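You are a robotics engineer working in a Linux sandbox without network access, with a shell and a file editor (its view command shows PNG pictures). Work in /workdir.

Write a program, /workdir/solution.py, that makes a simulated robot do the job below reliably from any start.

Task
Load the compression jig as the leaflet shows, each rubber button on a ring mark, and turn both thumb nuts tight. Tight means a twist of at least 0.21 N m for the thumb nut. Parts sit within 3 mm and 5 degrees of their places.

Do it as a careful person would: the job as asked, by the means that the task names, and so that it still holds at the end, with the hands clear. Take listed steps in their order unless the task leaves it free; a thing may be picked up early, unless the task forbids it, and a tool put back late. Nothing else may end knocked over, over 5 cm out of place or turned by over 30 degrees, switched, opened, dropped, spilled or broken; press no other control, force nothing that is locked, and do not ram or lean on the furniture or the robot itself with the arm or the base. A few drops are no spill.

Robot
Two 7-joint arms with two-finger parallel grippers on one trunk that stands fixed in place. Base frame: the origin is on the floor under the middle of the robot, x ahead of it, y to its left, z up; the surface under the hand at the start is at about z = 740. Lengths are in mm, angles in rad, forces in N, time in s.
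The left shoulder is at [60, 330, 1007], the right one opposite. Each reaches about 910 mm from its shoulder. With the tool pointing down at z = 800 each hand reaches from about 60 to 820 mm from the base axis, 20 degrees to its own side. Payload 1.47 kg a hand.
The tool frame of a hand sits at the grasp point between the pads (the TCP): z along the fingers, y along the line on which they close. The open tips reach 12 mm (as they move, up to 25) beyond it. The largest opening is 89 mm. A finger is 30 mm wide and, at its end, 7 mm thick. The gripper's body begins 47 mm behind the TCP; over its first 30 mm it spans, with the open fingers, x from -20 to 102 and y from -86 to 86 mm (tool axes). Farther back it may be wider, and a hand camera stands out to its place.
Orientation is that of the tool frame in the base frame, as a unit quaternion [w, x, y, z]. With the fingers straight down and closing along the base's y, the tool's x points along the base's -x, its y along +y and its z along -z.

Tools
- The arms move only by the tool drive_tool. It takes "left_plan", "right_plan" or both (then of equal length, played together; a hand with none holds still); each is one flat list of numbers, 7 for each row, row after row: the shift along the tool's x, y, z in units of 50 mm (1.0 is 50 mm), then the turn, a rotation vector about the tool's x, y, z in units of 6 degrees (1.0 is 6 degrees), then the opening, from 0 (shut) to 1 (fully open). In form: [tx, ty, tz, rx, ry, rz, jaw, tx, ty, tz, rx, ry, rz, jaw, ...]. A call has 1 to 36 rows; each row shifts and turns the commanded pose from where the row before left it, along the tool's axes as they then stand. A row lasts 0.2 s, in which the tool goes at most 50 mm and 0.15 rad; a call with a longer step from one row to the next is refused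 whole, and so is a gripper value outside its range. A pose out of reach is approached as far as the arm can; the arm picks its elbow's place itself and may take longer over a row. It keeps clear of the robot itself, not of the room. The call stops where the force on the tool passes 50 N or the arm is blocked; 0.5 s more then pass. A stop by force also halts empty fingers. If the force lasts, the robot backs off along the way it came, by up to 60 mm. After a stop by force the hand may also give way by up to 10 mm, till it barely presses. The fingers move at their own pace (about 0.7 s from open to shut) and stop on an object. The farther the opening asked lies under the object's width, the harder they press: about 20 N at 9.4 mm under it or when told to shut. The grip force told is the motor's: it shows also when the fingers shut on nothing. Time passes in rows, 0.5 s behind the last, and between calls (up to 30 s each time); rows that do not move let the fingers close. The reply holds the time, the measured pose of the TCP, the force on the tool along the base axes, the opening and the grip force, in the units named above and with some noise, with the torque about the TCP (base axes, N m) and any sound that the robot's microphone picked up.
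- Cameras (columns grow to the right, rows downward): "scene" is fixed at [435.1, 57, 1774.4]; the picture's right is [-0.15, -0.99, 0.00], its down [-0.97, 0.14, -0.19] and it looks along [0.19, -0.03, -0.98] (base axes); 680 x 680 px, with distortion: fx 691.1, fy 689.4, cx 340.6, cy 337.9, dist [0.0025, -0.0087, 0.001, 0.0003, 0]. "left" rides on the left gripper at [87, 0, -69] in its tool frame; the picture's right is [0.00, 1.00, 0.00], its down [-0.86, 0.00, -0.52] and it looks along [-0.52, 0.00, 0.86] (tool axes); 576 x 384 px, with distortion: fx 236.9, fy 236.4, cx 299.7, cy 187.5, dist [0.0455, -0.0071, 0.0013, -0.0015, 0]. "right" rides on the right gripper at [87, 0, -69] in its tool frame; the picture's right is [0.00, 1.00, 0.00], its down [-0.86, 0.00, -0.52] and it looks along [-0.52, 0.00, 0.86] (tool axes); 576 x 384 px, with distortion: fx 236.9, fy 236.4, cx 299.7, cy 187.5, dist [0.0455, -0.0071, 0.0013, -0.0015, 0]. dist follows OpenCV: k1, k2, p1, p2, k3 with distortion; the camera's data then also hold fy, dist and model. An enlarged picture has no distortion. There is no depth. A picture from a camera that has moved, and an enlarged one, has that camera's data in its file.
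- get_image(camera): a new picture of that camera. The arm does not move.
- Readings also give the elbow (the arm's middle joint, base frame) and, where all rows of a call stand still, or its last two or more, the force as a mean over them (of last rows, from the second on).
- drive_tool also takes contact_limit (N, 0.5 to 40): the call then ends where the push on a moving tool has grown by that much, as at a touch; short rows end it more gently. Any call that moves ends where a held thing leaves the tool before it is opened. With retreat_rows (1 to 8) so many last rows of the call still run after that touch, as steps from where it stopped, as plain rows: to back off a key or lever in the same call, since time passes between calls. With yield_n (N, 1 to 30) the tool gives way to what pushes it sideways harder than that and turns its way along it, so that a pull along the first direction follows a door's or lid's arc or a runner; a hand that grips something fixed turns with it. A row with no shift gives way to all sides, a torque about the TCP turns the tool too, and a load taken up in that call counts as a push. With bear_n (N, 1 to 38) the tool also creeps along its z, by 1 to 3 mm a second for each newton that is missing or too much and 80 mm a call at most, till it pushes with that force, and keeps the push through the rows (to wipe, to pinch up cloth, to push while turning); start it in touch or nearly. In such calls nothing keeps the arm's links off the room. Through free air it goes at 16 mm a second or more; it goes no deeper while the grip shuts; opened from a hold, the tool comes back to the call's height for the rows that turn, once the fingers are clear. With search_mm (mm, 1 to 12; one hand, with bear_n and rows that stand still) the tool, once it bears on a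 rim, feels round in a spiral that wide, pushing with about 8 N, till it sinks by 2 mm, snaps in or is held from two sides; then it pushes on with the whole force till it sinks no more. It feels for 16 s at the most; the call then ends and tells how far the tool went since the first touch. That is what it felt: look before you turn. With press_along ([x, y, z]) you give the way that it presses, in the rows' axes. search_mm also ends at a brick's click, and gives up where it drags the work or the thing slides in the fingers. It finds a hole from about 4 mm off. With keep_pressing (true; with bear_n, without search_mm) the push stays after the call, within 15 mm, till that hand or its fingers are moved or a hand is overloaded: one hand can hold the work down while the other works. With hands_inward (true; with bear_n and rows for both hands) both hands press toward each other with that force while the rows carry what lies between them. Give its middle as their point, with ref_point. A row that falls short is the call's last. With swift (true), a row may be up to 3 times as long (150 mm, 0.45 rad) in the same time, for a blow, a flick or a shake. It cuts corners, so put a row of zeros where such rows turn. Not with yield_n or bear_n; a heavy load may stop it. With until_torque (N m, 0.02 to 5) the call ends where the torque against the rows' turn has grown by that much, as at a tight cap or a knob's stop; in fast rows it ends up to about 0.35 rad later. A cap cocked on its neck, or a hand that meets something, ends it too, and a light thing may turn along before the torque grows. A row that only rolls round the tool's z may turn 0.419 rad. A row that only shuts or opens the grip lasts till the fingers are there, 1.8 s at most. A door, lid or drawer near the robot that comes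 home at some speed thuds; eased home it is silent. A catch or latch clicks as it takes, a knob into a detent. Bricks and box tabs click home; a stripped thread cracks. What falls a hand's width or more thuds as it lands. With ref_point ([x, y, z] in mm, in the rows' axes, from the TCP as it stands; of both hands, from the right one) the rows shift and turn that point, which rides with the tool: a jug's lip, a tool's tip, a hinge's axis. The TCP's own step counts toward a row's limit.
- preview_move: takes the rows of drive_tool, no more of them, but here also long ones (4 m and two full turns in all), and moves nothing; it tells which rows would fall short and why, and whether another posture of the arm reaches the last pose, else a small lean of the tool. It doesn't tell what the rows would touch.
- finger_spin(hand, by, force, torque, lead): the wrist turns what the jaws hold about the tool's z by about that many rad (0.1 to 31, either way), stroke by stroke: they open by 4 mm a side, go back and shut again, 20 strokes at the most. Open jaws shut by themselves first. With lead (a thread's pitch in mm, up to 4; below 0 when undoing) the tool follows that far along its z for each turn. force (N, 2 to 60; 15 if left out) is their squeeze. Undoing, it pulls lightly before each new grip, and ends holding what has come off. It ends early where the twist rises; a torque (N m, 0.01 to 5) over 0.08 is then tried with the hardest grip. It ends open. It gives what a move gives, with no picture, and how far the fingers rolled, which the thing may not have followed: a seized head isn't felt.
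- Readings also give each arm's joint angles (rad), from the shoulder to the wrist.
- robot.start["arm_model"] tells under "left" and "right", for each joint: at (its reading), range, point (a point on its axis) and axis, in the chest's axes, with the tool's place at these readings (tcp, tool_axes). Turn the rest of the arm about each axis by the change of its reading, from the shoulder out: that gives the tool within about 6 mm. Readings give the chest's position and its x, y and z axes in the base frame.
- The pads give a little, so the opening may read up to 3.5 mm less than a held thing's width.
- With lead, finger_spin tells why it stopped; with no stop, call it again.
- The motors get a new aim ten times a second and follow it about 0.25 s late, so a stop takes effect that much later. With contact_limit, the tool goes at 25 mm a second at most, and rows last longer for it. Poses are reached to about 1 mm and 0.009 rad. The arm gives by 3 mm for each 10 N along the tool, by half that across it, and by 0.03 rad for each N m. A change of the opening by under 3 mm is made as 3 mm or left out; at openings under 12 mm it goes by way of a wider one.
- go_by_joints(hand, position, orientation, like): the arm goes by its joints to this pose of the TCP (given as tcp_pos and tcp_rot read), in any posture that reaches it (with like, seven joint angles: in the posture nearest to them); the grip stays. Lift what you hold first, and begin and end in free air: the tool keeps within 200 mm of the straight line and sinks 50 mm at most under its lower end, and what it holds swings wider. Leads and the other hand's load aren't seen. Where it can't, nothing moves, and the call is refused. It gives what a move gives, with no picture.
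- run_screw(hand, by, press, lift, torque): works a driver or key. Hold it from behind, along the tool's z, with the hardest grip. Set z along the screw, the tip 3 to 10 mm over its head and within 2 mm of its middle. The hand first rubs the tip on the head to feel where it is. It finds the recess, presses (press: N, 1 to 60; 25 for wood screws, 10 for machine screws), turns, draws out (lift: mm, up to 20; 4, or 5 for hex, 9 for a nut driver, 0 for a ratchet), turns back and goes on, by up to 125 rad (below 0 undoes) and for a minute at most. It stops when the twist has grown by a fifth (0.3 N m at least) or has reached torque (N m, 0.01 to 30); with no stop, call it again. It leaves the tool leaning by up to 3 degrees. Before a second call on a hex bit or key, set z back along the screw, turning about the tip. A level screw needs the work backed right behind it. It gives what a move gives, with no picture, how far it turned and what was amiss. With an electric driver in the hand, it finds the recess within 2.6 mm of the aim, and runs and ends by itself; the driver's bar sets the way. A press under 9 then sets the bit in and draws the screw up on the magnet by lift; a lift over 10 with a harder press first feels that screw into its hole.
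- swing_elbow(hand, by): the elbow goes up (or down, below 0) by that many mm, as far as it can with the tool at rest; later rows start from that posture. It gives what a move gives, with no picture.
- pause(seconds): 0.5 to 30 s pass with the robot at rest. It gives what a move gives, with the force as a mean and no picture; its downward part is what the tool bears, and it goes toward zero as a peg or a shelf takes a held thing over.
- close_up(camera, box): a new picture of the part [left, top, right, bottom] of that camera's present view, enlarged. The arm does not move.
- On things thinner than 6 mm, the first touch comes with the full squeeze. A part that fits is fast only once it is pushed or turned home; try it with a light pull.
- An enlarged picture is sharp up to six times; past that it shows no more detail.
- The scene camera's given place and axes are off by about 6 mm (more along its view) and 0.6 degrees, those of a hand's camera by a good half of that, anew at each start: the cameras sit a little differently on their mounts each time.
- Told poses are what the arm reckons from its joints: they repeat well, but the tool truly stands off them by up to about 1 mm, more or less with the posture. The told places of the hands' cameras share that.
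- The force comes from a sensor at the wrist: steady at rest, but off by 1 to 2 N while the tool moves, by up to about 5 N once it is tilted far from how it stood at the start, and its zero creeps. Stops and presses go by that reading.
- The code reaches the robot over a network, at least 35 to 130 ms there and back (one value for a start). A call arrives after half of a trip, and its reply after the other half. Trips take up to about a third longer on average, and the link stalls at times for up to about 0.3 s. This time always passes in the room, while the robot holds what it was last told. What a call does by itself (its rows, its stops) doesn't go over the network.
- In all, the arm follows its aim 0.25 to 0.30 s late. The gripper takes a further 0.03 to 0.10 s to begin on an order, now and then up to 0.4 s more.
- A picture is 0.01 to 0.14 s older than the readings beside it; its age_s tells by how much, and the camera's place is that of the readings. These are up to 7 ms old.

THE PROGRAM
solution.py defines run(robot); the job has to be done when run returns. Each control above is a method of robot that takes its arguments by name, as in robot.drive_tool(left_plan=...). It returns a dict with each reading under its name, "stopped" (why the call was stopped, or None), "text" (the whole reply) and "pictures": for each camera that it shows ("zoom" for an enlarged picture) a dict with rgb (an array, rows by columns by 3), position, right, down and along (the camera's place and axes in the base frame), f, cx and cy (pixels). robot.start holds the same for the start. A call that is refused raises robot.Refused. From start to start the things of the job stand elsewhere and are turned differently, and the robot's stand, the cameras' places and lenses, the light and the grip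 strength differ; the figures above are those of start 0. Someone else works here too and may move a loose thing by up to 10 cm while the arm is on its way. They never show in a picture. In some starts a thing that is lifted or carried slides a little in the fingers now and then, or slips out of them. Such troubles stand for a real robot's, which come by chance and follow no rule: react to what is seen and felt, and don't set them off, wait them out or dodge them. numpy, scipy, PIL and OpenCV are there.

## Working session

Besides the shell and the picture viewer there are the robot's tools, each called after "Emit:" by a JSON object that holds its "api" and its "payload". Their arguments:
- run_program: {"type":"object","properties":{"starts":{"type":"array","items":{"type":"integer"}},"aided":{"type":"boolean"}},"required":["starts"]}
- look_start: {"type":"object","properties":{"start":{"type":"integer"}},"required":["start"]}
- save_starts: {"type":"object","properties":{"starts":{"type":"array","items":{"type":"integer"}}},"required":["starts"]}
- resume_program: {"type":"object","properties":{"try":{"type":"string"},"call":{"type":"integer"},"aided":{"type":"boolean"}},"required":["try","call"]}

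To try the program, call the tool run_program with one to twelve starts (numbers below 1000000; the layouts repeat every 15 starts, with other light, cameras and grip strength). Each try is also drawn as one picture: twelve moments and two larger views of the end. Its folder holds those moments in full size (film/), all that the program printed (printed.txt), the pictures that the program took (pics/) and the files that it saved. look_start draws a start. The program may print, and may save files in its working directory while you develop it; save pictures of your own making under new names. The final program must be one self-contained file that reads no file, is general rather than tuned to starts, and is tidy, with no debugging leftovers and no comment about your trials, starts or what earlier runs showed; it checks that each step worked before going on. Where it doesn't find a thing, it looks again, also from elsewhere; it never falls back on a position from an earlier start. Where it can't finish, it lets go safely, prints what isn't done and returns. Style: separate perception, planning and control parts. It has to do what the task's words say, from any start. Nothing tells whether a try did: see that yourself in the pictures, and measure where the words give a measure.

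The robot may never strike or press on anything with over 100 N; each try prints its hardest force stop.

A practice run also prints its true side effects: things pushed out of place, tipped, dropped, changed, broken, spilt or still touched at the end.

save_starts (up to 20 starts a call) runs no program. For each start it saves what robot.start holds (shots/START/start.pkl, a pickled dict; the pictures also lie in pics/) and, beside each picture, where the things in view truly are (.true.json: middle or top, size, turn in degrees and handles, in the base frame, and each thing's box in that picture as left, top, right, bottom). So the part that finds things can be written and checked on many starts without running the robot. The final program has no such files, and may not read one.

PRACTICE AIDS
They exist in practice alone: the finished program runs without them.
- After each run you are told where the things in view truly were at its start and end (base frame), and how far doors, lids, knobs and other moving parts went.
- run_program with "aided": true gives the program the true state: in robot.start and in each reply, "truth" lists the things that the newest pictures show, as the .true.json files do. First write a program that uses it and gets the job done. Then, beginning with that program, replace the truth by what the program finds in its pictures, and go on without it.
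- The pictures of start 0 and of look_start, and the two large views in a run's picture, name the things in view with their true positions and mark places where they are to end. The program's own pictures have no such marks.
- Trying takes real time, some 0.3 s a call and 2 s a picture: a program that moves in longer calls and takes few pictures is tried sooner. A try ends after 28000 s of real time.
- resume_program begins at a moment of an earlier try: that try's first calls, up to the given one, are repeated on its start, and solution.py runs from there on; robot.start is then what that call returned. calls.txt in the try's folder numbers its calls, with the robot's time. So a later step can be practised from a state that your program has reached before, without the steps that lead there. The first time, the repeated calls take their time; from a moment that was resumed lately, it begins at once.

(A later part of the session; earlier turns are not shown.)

```bash
cd /workdir && wc -l src/*.py && cat mk.sh && cat src/a_head.py src/b_view.py
```

```text
  156 src/a_head.py
  244 src/b_view.py
  273 src/c_fit.py
  480 src/d_plan.py
  186 src/e_ctrl.py
  523 src/f_job.py
 1862 total
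#!/bin/sh
cd /workdir; cat src/*.py dev/dbg.py "$@" > solution.py; python -m py_compile solution.py && python -m pyflakes solution.py 2>/dev/null | head
"""Load the compression jig as its leaflet shows and tighten both thumb nuts.

The file has four parts: perception (pictures to poses), planning (poses to
postures and paths), control (postures to robot calls) and the job itself.
Lengths are in mm and forces in N; headings and leans are in degrees.
"""
from contextlib import suppress
from copy import copy
from dataclasses import dataclass, field, replace

import cv2
import numpy as np
from scipy import ndimage
from scipy.optimize import least_squares
from scipy.spatial.transform import Rotation

# ---------------------------------------------------------------------------
# The kit and the robot
# ---------------------------------------------------------------------------

LAYERS = ("black", "red", "green")      # the leaflet's order, from the base up
TABLE = 740.0
UP = np.array([0.0, 0.0, 1.0])


@dataclass(frozen=True)
class Shape:
    """Size of a round part; face and bore are the radii of its flat top."""
    radius: float
    height: float
    face: float
    bore: float = 0.0


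BUTTON = Shape(14.5, 12.5, 14.3)
SHAPES = {"black": BUTTON, "red": BUTTON, "green": BUTTON,
          "spacer": Shape(12.0, 9.4, 11.4, 6.2),
          "nut": Shape(15.0, 17.0, 14.2, 5.25)}
KIT = {"black": 3, "red": 3, "green": 3, "spacer": 6, "nut": 2, "plate": 3}

BASE_SIZE = (200.0, 76.0, 16.0)
PLATE_SIZE = (180.0, 46.0, 8.0)
LAYER_HEIGHT = BUTTON.height + PLATE_SIZE[2]
RACK_HEIGHT = 14.0
MARK_RADIUS = 16.2
MARKS = (-38.0, 0.0, 38.0)              # along the base or a plate
STUDS = (-72.0, 72.0)
STUD_RADIUS = 5.0
STUD_LENGTH = 73.5                      # above the base's top
PLATE_BORE = 6.0
SLIDE = 8.0                             # how far a part may slide down in the jaws unnoticed


def height_of(kind):
    return PLATE_SIZE[2] if kind == "plate" else SHAPES[kind].height


def width_of(kind):
    return PLATE_SIZE[1] if kind == "plate" else 2 * SHAPES[kind].radius


def tip_length(opening):
    """How far the fingers reach beyond the TCP; they swing on links."""
    return 25.1 - 56.0 + np.sqrt(56.0 ** 2 - ((opening - 17.0) / 2) ** 2)


def unit(degrees):
    """Level unit vector with this bearing."""
    angle = np.radians(degrees)
    return np.array([np.cos(angle), np.sin(angle), 0.0])


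def bearing(vector):
    return float(np.degrees(np.arctan2(vector[1], vector[0])))


def wrap(degrees, period=360.0):
    return (degrees + period / 2) % period - period / 2


def apart(a, b):
    """Level distance between two points."""
    return float(np.hypot(a[0] - b[0], a[1] - b[1]))


def at_height(point, z):
    return np.array([point[0], point[1], z], float)


def turn(vector):
    return Rotation.from_rotvec(vector).as_matrix()


def turn_vector(matrix):
    return Rotation.from_matrix(matrix).as_rotvec()


@dataclass(frozen=True, eq=False)
class Pose:
    """A place and the axes (as columns) of a frame."""
    p: np.ndarray
    R: np.ndarray = field(default_factory=lambda: np.eye(3))

    @staticmethod
    def level(point, yaw=0.0):
        return Pose(np.array(point, float), turn(UP * np.radians(yaw)))

    @property
    def yaw(self):
        return bearing(self.R[:, 0])

    @property
    def tilt(self):
        return float(np.degrees(np.arccos(np.clip(self.R[2, 2], -1, 1))))

    def __matmul__(self, other):
        return Pose(self.p + self.R @ other.p, self.R @ other.R)

    def inverse(self):
        return Pose(-self.R.T @ self.p, self.R.T)

    def shifted(self, shift):
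        return Pose(self.p + shift, self.R)

    def turned(self, degrees):
        return Pose(self.p, turn(UP * np.radians(degrees)) @ self.R)

    def to_world(self, points):
        return self.p + np.asarray(points, float) @ self.R.T

    def to_local(self, points):
        return (np.asarray(points, float) - self.p) @ self.R

    def along(self, distance, above=0.0):
        return self.to_world([distance, 0.0, above])


@dataclass(eq=False)
class Thing:
    """A part as it was last seen; its pose is the middle of its top face."""
    kind: str
    pose: Pose
    score: float = 1.0

    @property
    def p(self):
        return self.pose.p

    @property
    def floor(self):
        return self.p[2] - height_of(self.kind)

    def among(self, things, distance):
        return any(other.kind == self.kind and apart(other.p, self.p) < distance for other in things)


# ---------------------------------------------------------------------------
# Perception
# ---------------------------------------------------------------------------

class View:
    """A picture and its camera, corrected by the error of the camera's mount."""

    def __init__(self, picture, mount=np.zeros(6)):
        self.rgb = picture["rgb"].astype(np.float32)
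        left, _, right = np.linalg.svd(np.array([picture[k] for k in ("right", "down", "along")], float).T)
        self.told = Pose(np.array(picture["position"], float), left @ right)
        self.focal = np.array([picture["f"], picture.get("fy", picture["f"])], float)
        self.centre = np.array([picture["cx"], picture["cy"]], float) - 0.5
        self.dist = np.array(picture.get("dist", np.zeros(5)), float)
        self.mount = mount
        self.stand_at(self.told)

    def stand_at(self, told):
        self.told, self.camera = told, told @ Pose(self.mount[:3], turn(self.mount[3:]))
        return self

    def project(self, points):
        local = self.camera.to_local(points)
        depth = np.maximum(local[..., 2], 1e-3)
        x, y = np.clip(local[..., 0] / depth, -2, 2), np.clip(local[..., 1] / depth, -2, 2)
        k1, k2, p1, p2, k3 = self.dist
        r2 = x * x + y * y
        gain = 1 + r2 * (k1 + r2 * (k2 + r2 * k3))
        bent = (x * gain + 2 * p1 * x * y + p2 * (r2 + 2 * x * x),
                y * gain + 2 * p2 * x * y + p1 * (r2 + 2 * y * y))
        return np.stack(bent, -1) * self.focal + self.centre

    def sample(self, points):
        """Colours at a two-dimensional array of points; NaN where they are not in sight."""
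        pixels = self.project(points).astype(np.float32)
        return cv2.remap(self.rgb, pixels[..., 0], pixels[..., 1], cv2.INTER_LINEAR,
                         borderValue=(np.nan,) * 3)

    def hide(self, solids):
        """Blank what these convex solids, given by their corners, cover."""
        mask = np.zeros(self.rgb.shape[:2], np.uint8)
        for corners in solids:
            cv2.fillConvexPoly(mask, cv2.convexHull(np.round(self.project(corners)).astype(np.int32)), 1)
        self.rgb[mask > 0] = np.nan

    def lift(self, point, z):
        """The point at height z on the line of sight through a point."""
        ray = point - self.camera.p
        return self.camera.p + ray * (z - self.camera.p[2]) / ray[2]

    def pixel_size(self, point):
        return float(self.camera.to_local(point)[2] / self.focal[0])


class Mosaic(View):
    """Several enlarged pictures from one place, read as one."""

    def __init__(self, pictures, mount):
        super().__init__(pictures[0], mount)
        self.others = [View(picture, mount) for picture in pictures[1:]]

    def sample(self, points):
        colours = super().sample(points)
        for other in self.others:
            colours = np.where(np.isnan(colours), other.sample(points), colours)
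        return colours


class Grid:
    """A level raster; rows run along x and columns along y."""

    def __init__(self, middle, half, step=1.0):
        self.middle, self.half, self.step = middle, half, step
        counts = np.round(np.broadcast_to(half, 2) / step).astype(int)
        self.corner = np.array(middle[:2], float) - counts * step
        self.shape = tuple(2 * counts + 1)

    def points(self, z):
        x, y = (self.corner[k] + self.step * np.arange(self.shape[k]) for k in (0, 1))
        return np.stack(np.broadcast_arrays(x[:, None], y[None, :], z), -1)

    def point(self, cell, z):
        return at_height(self.corner + self.step * np.array(cell), z)

    def read(self, image, points):
        cells = np.round((np.asarray(points)[..., :2] - self.corner) / self.step).astype(int)
        cells = np.clip(cells, 0, np.array(self.shape) - 1)
        return image[cells[..., 0], cells[..., 1]]

    def offsets(self, radius):
        n = int(np.ceil(radius / self.step))
        return np.mgrid[-n:n + 1, -n:n + 1] * self.step

    def band_mean(self, image, inner, outer):
        """For each cell, the mean of the image over a band round it."""
        distance = np.hypot(*self.offsets(outer))
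        kernel = ((distance >= inner) & (distance <= outer)).astype(np.float32)
        return cv2.filter2D(image.astype(np.float32), -1, kernel / kernel.sum())

    def circle_score(self, edges, radius):
        """For each cell, how well the edges run along a circle round it (1 at best)."""
        dx, dy = self.offsets(radius + 2 * self.step)
        band = np.exp(-0.5 * ((np.hypot(dx, dy) - radius) / (0.6 * self.step)) ** 2)
        kernel = band / band.sum() * np.exp(2j * np.arctan2(dy, dx))
        return sum(cv2.filter2D(part(edges).astype(np.float32), -1, part(kernel).astype(np.float32))
                   for part in (np.real, np.imag))

    def peaks(self, score, least, spacing):
        """Cells where the score has a local peak, the best first."""
        size = 2 * int(spacing / self.step) + 1
        cells = np.argwhere((score >= least) & (score == ndimage.maximum_filter(score, size)))
        kept = []
        for cell in sorted(map(tuple, cells), key=lambda c: -score[c]):
            if all(apart(cell, other) * self.step > spacing for other in kept):
                kept.append(cell)
        return kept


def tone(rgb):
    """Brightness on a scale where a step's size does not depend on the exposure."""
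    return np.log(np.maximum(rgb, 0) + 12.0)


def slopes(image, sigma):
    return [ndimage.gaussian_filter(image, (sigma, sigma, 0), order=order, truncate=2.5)
            for order in ((1, 0, 0), (0, 1, 0))]


def edge_field(rgb, sigma=0.8, faint=0.02):
    """Edge directions as complex numbers of twice their angle, of length near 1 on any clear edge."""
    gx, gy = slopes(tone(rgb), sigma)
    doubled = ((gx + 1j * gy) ** 2).mean(-1)
    return np.nan_to_num(doubled) / np.nan_to_num((gx ** 2 + gy ** 2).mean(-1) + faint ** 2, nan=1.0)


def line_field(rgb, sigma=1.0, faint=0.01):
    """The same for thin dark lines."""
    grey = tone(rgb).mean(-1) - tone(np.nanmedian(rgb))
    xx, xy, yy = (ndimage.gaussian_filter(grey, sigma, order=order, truncate=3)
                  for order in ((2, 0), (1, 1), (0, 2)))
    doubled = np.nan_to_num(xx - yy + 2j * xy)
    return doubled / (abs(doubled) + faint) * (xx + yy > 0)


def bench_colour(view, middle, half=170.0):
    """The prevailing colour of the bench round a place."""
    colours = view.sample(Grid(middle, half, 4.0).points(TABLE)).reshape(-1, 3)
    colours = colours[np.isfinite(colours[:, 0])]
    if len(colours) < 20:
        return np.full(3, 128.0)
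    grey = colours.mean(1)
    return np.maximum(np.median(colours[grey >= np.percentile(grey, 40)], axis=0), 1.0)


def colour_masks(rgb, white):
    """Where each coloured kind of part shows, given the bench's colour."""
    r, g, b = np.moveaxis(np.nan_to_num(rgb / white, nan=1.0), -1, 0)
    green = (g > 1.3 * r) & (g > 1.08 * b)
    red = (r > 1.75 * g) & (b > 0.55 * g)
    brass = (b < 0.78 * g) & (r > 0.92 * g) & (r < 1.75 * g) & (r - b > 0.11)
    black = (np.maximum(np.maximum(r, g), b) < 0.40) & (np.ptp([r, g, b], axis=0) < 0.11) & ~(green | red)
    glare = np.nan_to_num(rgb[..., 0]) > 246
    return {"black": black, "red": red, "green": green, "nut": brass | glare & ~red}


def find_kind(view, grid, kind, floor, white, strictness=1.0):
    """Round parts of one kind that stand at the height floor, the clearest first."""
    shape = SHAPES[kind]
    top = floor + shape.height
    rgb = view.sample(grid.points(top))
    edges = edge_field(rgb)
    rim = np.maximum(grid.circle_score(edges, shape.radius - 0.3), 0)
    if kind == "spacer":
        score, least = np.sqrt(rim * np.maximum(grid.circle_score(edges, shape.bore), 0)), 0.6
    else:
        filled = grid.band_mean(colour_masks(rgb, white)[kind], shape.bore and shape.bore + 3, shape.radius - 1)
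        score, least = filled ** 3 * np.sqrt(rim), 0.73
    return [Thing(kind, Pose(grid.point(cell, top)), float(score[cell]))
            for cell in grid.peaks(score, least * strictness, 18)]


def find_round_parts(view, grid, floor, white, strictness=1.0):
    """Buttons, nuts and spacers that stand at the height floor."""
    found = []
    for kind in sorted(SHAPES, key=lambda kind: kind == "spacer"):
        found += [thing for thing in find_kind(view, grid, kind, floor, white, strictness)
                  if all(apart(thing.p, other.p) > 18 for other in found)]
    return found


def find_marked_bars(view, grid, z):
    """The base and the plates, by their rows of three ring marks at about the height z."""
    rgb = view.sample(grid.points(z))
    rings = grid.circle_score(line_field(rgb), MARK_RADIUS)
    holes = ndimage.maximum_filter(grid.circle_score(edge_field(rgb), PLATE_BORE), 5)
    marks = [grid.point(cell, z) for cell in grid.peaks(rings, 0.2, 15)]
    rows = []
    for i, first in enumerate(marks):
        for last in marks[:i]:
            pose = Pose.level((first + last) / 2, bearing(last - first) % 180)
            if abs(apart(first, last) - 2 * MARKS[2]) < 4:
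                score = min(grid.read(rings, pose.along(mark)) for mark in MARKS)
                bored = min(grid.read(holes, pose.along(stud)) for stud in STUDS)
                rows.append(Thing("plate" if bored > 0.45 else "base", pose, float(score)))
    found = []
    for row in sorted(rows, key=lambda thing: -thing.score):
        if row.score > 0.2 and all(apart(row.p, other.p) > 44 for other in found):
            found.append(row)
    return found


def bare_bench(rgb, white):
    """The bench's free surface: the largest smooth patch of its colour."""
    gx, gy = slopes(tone(rgb), 1.2)
    relative = cv2.blur(np.nan_to_num(rgb), (5, 5)) / white
    grey = relative.mean(-1)
    plain = (np.hypot(gx.mean(-1), gy.mean(-1)) < 0.022) & (np.ptp(relative, axis=-1) < 0.09 * grey)
    labels, count = ndimage.label(ndimage.binary_opening(plain & (grey > 0.6) & (grey < 1.25), iterations=3))
    sizes = np.bincount(labels.ravel(), minlength=2)[1:]
    return labels == 1 + sizes.argmax()


@dataclass
class Survey:
    """What one look at the bench shows."""
    grid: Grid
    bare: np.ndarray
    things: list


def survey_bench(view, grid):
    """The base, the plates and the round parts on the bench, the clearest first."""
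    rgb = view.sample(grid.points(TABLE))
    white = bench_colour(view, grid.middle, grid.half)
    bare = bare_bench(rgb, white)
    open_ground = grid.band_mean(bare, 22, 44)
    parts = [part for part in find_round_parts(view, grid, TABLE, white) if grid.read(open_ground, part.p) > 0.12]
    bars = find_marked_bars(view, grid, TABLE + RACK_HEIGHT + PLATE_SIZE[2] - 3)
    for bar in bars:
        z = TABLE + (BASE_SIZE[2] if bar.kind == "base" else RACK_HEIGHT + PLATE_SIZE[2])
        bar.pose = Pose(view.lift(bar.p, z), bar.pose.R)
    return Survey(grid, bare, sorted(parts + bars, key=lambda thing: -thing.score))
```

```bash
cd /workdir && cat src/c_fit.py
```

```text
@dataclass(frozen=True)
class Circle:
    """A circle on a part's top: a drawn "line", the "rim" of a face or a "bore" in it."""
    along: float
    radius: float
    look: str


MARK_CIRCLES = tuple(Circle(mark, MARK_RADIUS, "line") for mark in MARKS)
PLATE_CIRCLES = MARK_CIRCLES + tuple(Circle(stud, PLATE_BORE, "bore") for stud in STUDS)


def face_circles(kind):
    shape = SHAPES[kind]
    rim = (Circle(0.0, shape.face, "rim"),)
    return rim + (Circle(0.0, shape.bore, "bore"),) if shape.bore else rim


def arc(centre, radius, first=0.0, last=360.0, count=72):
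    return np.asarray(centre, float) + radius * np.array([unit(a) for a in np.linspace(first, last, count)])


def summit(before, top, after):
    """Where a peak lies between three samples of it, from the middle one."""
    return 0.5 * (before - after) / min(before - 2 * top + after, -1e-9)


def match_outline(view, middle, curves, reach, step, field_of=edge_field):
    """Slide curves (point lists round the level middle) to where the picture's edges follow them.

    Returns the middle's best place and the score there.
    """
    flat = [np.array([view.lift(point, middle[2]) for point in curve]) - middle for curve in curves]
    size = max(abs(curve[:, :2]).max() for curve in flat) + 4 * step
    half = int(np.ceil(size / step))
    kernel = np.zeros((2 * half + 1,) * 2, complex)
    for curve in flat:
        tangents = np.gradient(curve[:, 0] + 1j * curve[:, 1])
        cells = np.round(curve[:, :2] / step).astype(int) + half
        np.add.at(kernel, tuple(cells.T), -(tangents / abs(tangents)) ** 2 / sum(map(len, flat)))
    grid = Grid(middle, (half + int(reach / step)) * step, step)
    edges = field_of(view.sample(grid.points(middle[2])))
    score = sum(cv2.matchTemplate(part(edges).astype(np.float32), part(kernel).astype(np.float32), cv2.TM_CCORR)
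                for part in (np.real, np.imag))
    score = ndimage.gaussian_filter(score, 0.8)
    cell = np.unravel_index(score.argmax(), score.shape)
    around = np.pad(score, 1, mode="edge")[cell[0]:cell[0] + 3, cell[1]:cell[1] + 3]
    between = [summit(*around[:, 1]), summit(*around[1])]
    return grid.point(np.add(cell, between) + half, middle[2]), float(score[cell])


def trace_circle(view, pose, circle, span, count=60):
    """Lines of sight (camera axes) to a circle's points, and the share of it that is in sight."""
    pixel = view.pixel_size(pose.along(circle.along))
    step = pixel / 2
    offsets = np.arange(-span - 3 * pixel, span + 3 * pixel, step)
    offsets = offsets[::-1] if circle.look == "bore" else offsets
    spokes = arc(np.zeros(3), 1.0, 0, 360, 3 * count + 1)[:-1]
    points = pose.to_world([circle.along, 0, 0] + spokes[:, None] * (circle.radius + offsets)[:, None])
    profile = tone(view.sample(points)).reshape(count, 3, -1, 3).mean(1)
    if circle.look == "line":
        width = max(0.3, 0.8 * pixel) / step
        grey = profile.mean(-1) - profile.mean(-1)[:, len(offsets) // 2, None]
        response = ndimage.gaussian_filter1d(grey, width, axis=1, order=2, truncate=3) * width ** 2
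    else:
        response = np.linalg.norm(ndimage.gaussian_filter1d(profile, 2.0, axis=1, order=1, truncate=3), axis=-1)
    inside = abs(offsets) <= span
    seen = np.isfinite(response[:, inside]).all(1)
    if not seen.any():
        return np.zeros((0, 3)), 0.0
    noise = np.percentile(abs(response[seen][:, inside]), 20)
    rays = []
    for spoke in np.flatnonzero(seen):
        line = np.nan_to_num(response[spoke])
        least = max(0.025, 0.9 * line[inside].max()) if circle.look == "line" else \
            max(0.003, min(3.0 * noise, 0.9 * line[inside].max()), 0.15 * line[inside].max())
        tops = np.flatnonzero(inside[1:-1] & (line[1:-1] > least) & (line[1:-1] >= line[:-2]) & (line[1:-1] > line[2:]))
        if len(tops):
            part = summit(*line[tops[0]:tops[0] + 3])
            row = points[3 * spoke + 1, tops[0] + 1:tops[0] + 3]
            rays.append(view.camera.to_local(row[0] + part * (row[1] - row[0])))
    return np.reshape(rays, (-1, 3)), float(seen.mean())


def circle_misses(camera, pose, circle, rays):
    """How far outside the circle each line of sight meets its plane."""
    eye = pose.to_local(camera.p)
    rays = rays @ camera.R.T @ pose.R
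    hits = eye - rays * (eye[2] / rays[:, 2:])
    return np.hypot(hits[:, 0] - circle.along, hits[:, 1]) - circle.radius


def fit_circles(view, guess, circles, freedom, spans=(1.5, 0.7)):
    """Refine a pose by its circles; freedom is the spread along its x, y, z and of the turns about them.

    Returns the pose and the share of the circles' length that agrees with it.
    """
    spread = np.concatenate([freedom[:3], np.radians(freedom[3:])])
    scale = max(0.08, 0.3 * view.pixel_size(guess.p))

    def posed(x):
        change = x * spread
        return guess @ Pose(change[:3], turn(change[3:]))

    def misses(x):
        return np.concatenate([circle_misses(view.camera, posed(x), circle, rays) for circle, rays in traced])

    def cost(x):
        scaled = misses(x) / scale
        return np.concatenate([0.5 * np.sign(scaled) * np.sqrt(np.log1p(scaled ** 2)), x])

    x = np.zeros(6)
    for span in spans:
        traced = [(circle, trace_circle(view, posed(x), circle, max(span, 5 * scale))[0]) for circle in circles]
        if sum(len(rays) for _, rays in traced) < 12:
            return guess, 0.0
        x = least_squares(cost, x, diff_step=1e-4, max_nfev=40).x
    return posed(x), float((abs(misses(x)) < 2.5 * scale).sum() / (60 * len(circles)))


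def locate_marks(view, guess, reach, turns=(0.0,), freedom=(3, 3, 3, 0, 0, 3), circles=MARK_CIRCLES):
    """The pose of the base's or a plate's top from its ring marks, sought round a guess."""
    step = max(0.35, 0.8 * view.pixel_size(guess.p))
    tries = []
    for angle in turns:
        pose = guess.turned(angle)
        curves = [pose.to_world(arc([circle.along, 0, 0], circle.radius, count=120))
                  for circle in circles if circle.look == "line"]
        middle, score = match_outline(view, pose.p, curves, reach, step, line_field)
        tries.append((score, Pose(middle, pose.R)))
    best = max(tries, key=lambda entry: entry[0])[1]
    return fit_circles(view, best, circles, np.array(freedom, float), (2.2, 1.2, 0.7))


def locate_plate(view, guess):
    """The pose of a loose plate, which may lie higher or lower than guessed, or slant."""
    tries = []
    for height, pitch in ((guess.p[2] - TABLE, 0), (22, 0), (8, 0), (15, 5), (15, -5), (30, 0),
                          (26, 4), (26, -4), (20, 9), (20, -9)):
        pose = Pose(at_height(guess.p, TABLE + height), Pose.level(guess.p, guess.yaw).R @ turn([0, np.radians(pitch), 0]))
        tries.append(locate_marks(view, pose, 18, (-4, 0, 4), (3, 3, 2, 1, 2, 3), PLATE_CIRCLES))
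        if tries[-1][1] > 0.6:
            break
    return max(tries, key=lambda entry: entry[1])


def locate_stud(view, guess, shank, reach=2.5):
    """The middle of a stud's end, by its chamfer and by the sides of this length of its shank."""
    away = bearing(guess - view.camera.p)
    curves = [arc(guess, STUD_RADIUS - 1.04), arc(guess - UP, STUD_RADIUS - 0.04)]
    curves += [guess + STUD_RADIUS * unit(away + side) - UP * np.linspace(1, shank, 24)[:, None] for side in (-90, 90)]
    step = max(0.08, view.pixel_size(guess))
    return match_outline(view, guess, curves, reach, step, lambda rgb: edge_field(rgb, 1.0, 0.012))


def jig_outline(jig, level):
    """The base's edges, the ends of its top plate and the ends of its studs."""
    def edge(start, end):
        return jig.to_world(np.linspace(start, end, int(np.linalg.norm(np.subtract(end, start)) / 0.7)))

    x, y = BASE_SIZE[0] / 2 - 0.8, BASE_SIZE[1] / 2 - 0.3
    curves = [edge((-x, side * y, 0), (x, side * y, 0)) for side in (-1, 1)]
    x, y = (PLATE_SIZE[0] / 2, PLATE_SIZE[1] / 2) if level else (x, y)
    z = level * LAYER_HEIGHT
    curves += [edge((side * x, -y, z), (side * x, y, z)) for side in (-1, 1)]
    return curves + [arc(jig.along(stud, STUD_LENGTH - 0.5), STUD_RADIUS - 0.2, count=45) for stud in STUDS]


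def locate_jig(view, guess, level, reach=12.0, swing=5.0):
    """The base's pose, seen from above, and how clearly its outline shows. Bare stud ends make it exact."""
    step = 1.5 * max(0.4, view.pixel_size(guess.p))
    tries = []
    for angle in np.arange(-swing, swing + 0.1):
        pose = guess.turned(angle)
        middle, score = match_outline(view, pose.p, jig_outline(pose, level), reach, step)
        tries.append((Pose(middle, pose.R), score))
    jig, score = max(tries, key=lambda entry: entry[1])
    (right, right_score), (left, left_score) = (locate_stud(view, jig.along(stud, STUD_LENGTH), 10, 5) for stud in STUDS)
    if min(right_score, left_score) > 0.3 and abs(apart(right, left) - 2 * STUDS[1]) < 3.0:
        jig = Pose.level(at_height((right + left) / 2, jig.p[2]), bearing(left - right))
    return jig, score


def locate_round_part(view, kind, guess, reach, freedom):
    """The pose of a round part's top face, sought round a guess, and how clearly its outline shows."""
    shape = SHAPES[kind]
    away = bearing(guess.p - view.camera.p)
    curves = [guess.to_world(arc(np.zeros(3), circle.radius)) for circle in face_circles(kind)]
    if not shape.bore:
        curves.append(arc(guess.p - guess.R[:, 2] * shape.height, shape.radius, away + 100, away + 260, 32))
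    middle, score = match_outline(view, guess.p, curves, reach, max(0.25, 0.8 * view.pixel_size(guess.p)))
    return fit_circles(view, Pose(middle, guess.R), face_circles(kind), np.array(freedom, float))[0], score


def locate_held_part(view, load, ahead):
    """The same for a round part in the jaws. It may have slid down there, which looks like a shift ahead."""
    pose, score = locate_round_part(view, load.kind, load.pose, 8, (4, 4, 0, 0, 0, 0))
    ray = pose.p - view.camera.p
    sunk = ((pose.p - load.p) @ ahead) * ray[2] / (ray @ ahead)
    top = view.lift(pose.p, load.p[2] - (min(sunk, SLIDE) if sunk > 1.5 else 0.0))
    return Pose(top - 0.5 * ((top - load.p) @ ahead) * ahead, pose.R), score


def spacer_score(view, top):
    """How clearly a spacer shows that sits on a stud with its top's middle here."""
    shape = SHAPES["spacer"]
    return match_outline(view, top, [arc(top, shape.radius - 0.2)], 3.0, 0.8 * view.pixel_size(top))[1]


def nut_shows(view, foot, white):
    """Whether a nut sits on the stud that comes out of the top plate here."""
    found = find_kind(view, Grid(foot, 40, 0.7), "nut", foot[2] + 4, white, 0.75)
    return any(apart(nut.p, foot) < 10 for nut in found)


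def pad_edges(opening):
    """Two straight edges of each finger's pad in the tool's frame: one across its tip and one up its back."""
    tip, gap = tip_length(opening) - 1.75, opening / 2 - 0.5
    return [np.array([(x, side * gap, z) for x, z in ends]) for side in (-1, 1)
            for ends in (((5, tip), (-11, tip)), ((-13.65, tip - 6), (-13.65, tip - 34)))]


def trace_pad(view, edge, span):
    """Lines of sight (camera axes) to where the dark finger ends, along one edge of its pad."""
    points = np.linspace(*edge, 14)[:, None] - np.arange(-span, span, 0.15)[:, None] * [0, np.sign(edge[0, 1]), 0]
    rises = np.nan_to_num(ndimage.gaussian_filter1d(view.sample(points).mean(-1), 2.5, axis=1, order=1))
    tops = rises[:, 1:-1].argmax(1) + 1
    return view.camera.to_local([row[top] + summit(*rise[top - 1:top + 2]) * (row[1] - row[0])
                                 for row, rise, top in zip(points, rises, tops)])


def edge_misses(camera, edge, rays):
    """How far each line of sight passes from a straight edge."""
    normals = np.cross(rays @ camera.R.T, edge[1] - edge[0])
    return normals @ (edge[0] - camera.p) / np.linalg.norm(normals, axis=1)


def calibrate_mount(sightings, opening):
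    """The error of a hand camera's mount, from views of its own fingers and of the base's marks.

    Each sighting is (view, the tool's pose, the base's pose).
    Returns the error, the base's pose and the misfit.
    """
    marks = [(view, circle, trace_circle(view, base, circle, 1.0)[0])
             for view, _, base in sightings for circle in MARK_CIRCLES]
    first, tool, start = sightings[0]
    fingers = copy(first).stand_at(tool.inverse() @ first.told)
    fingers.rgb = np.max([view.rgb for view, _, _ in sightings], axis=0)    # only the fingers stay dark in all
    spread = np.array([5, 5, 6, 0.007, 0.007, 0.007, 50, 50, 0.7, 20])

    def unpack(x):
        x = x * spread
        return x[:6], Pose.level(at_height(start.p, TABLE + BASE_SIZE[2]) + x[6:9], start.yaw + x[9])

    def misses(x):
        mount, base = unpack(x)
        lens = Pose(mount[:3], turn(mount[3:]))
        return (np.concatenate([circle_misses(view.told @ lens, base, circle, rays) for view, circle, rays in marks]),
                np.concatenate([edge_misses(fingers.told @ lens, edge, rays) for edge, rays in pads]))

    def cost(x):
        of_marks, of_pads = misses(x)
        softened = np.sign(of_pads) * np.sqrt(2 * np.hypot(1, of_pads / 0.15) - 2)
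        return np.concatenate([0.25 * of_marks, 0.7 * softened, x])

    x = np.zeros(10)
    for span in (16.0, 5.0, 2.0):
        fingers.mount = unpack(x)[0]
        pads = [(edge, trace_pad(fingers.stand_at(fingers.told), edge, span)) for edge in pad_edges(opening)]
        x = least_squares(cost, x).x
    return (*unpack(x), max(float(np.median(abs(miss))) for miss in misses(x)))
```

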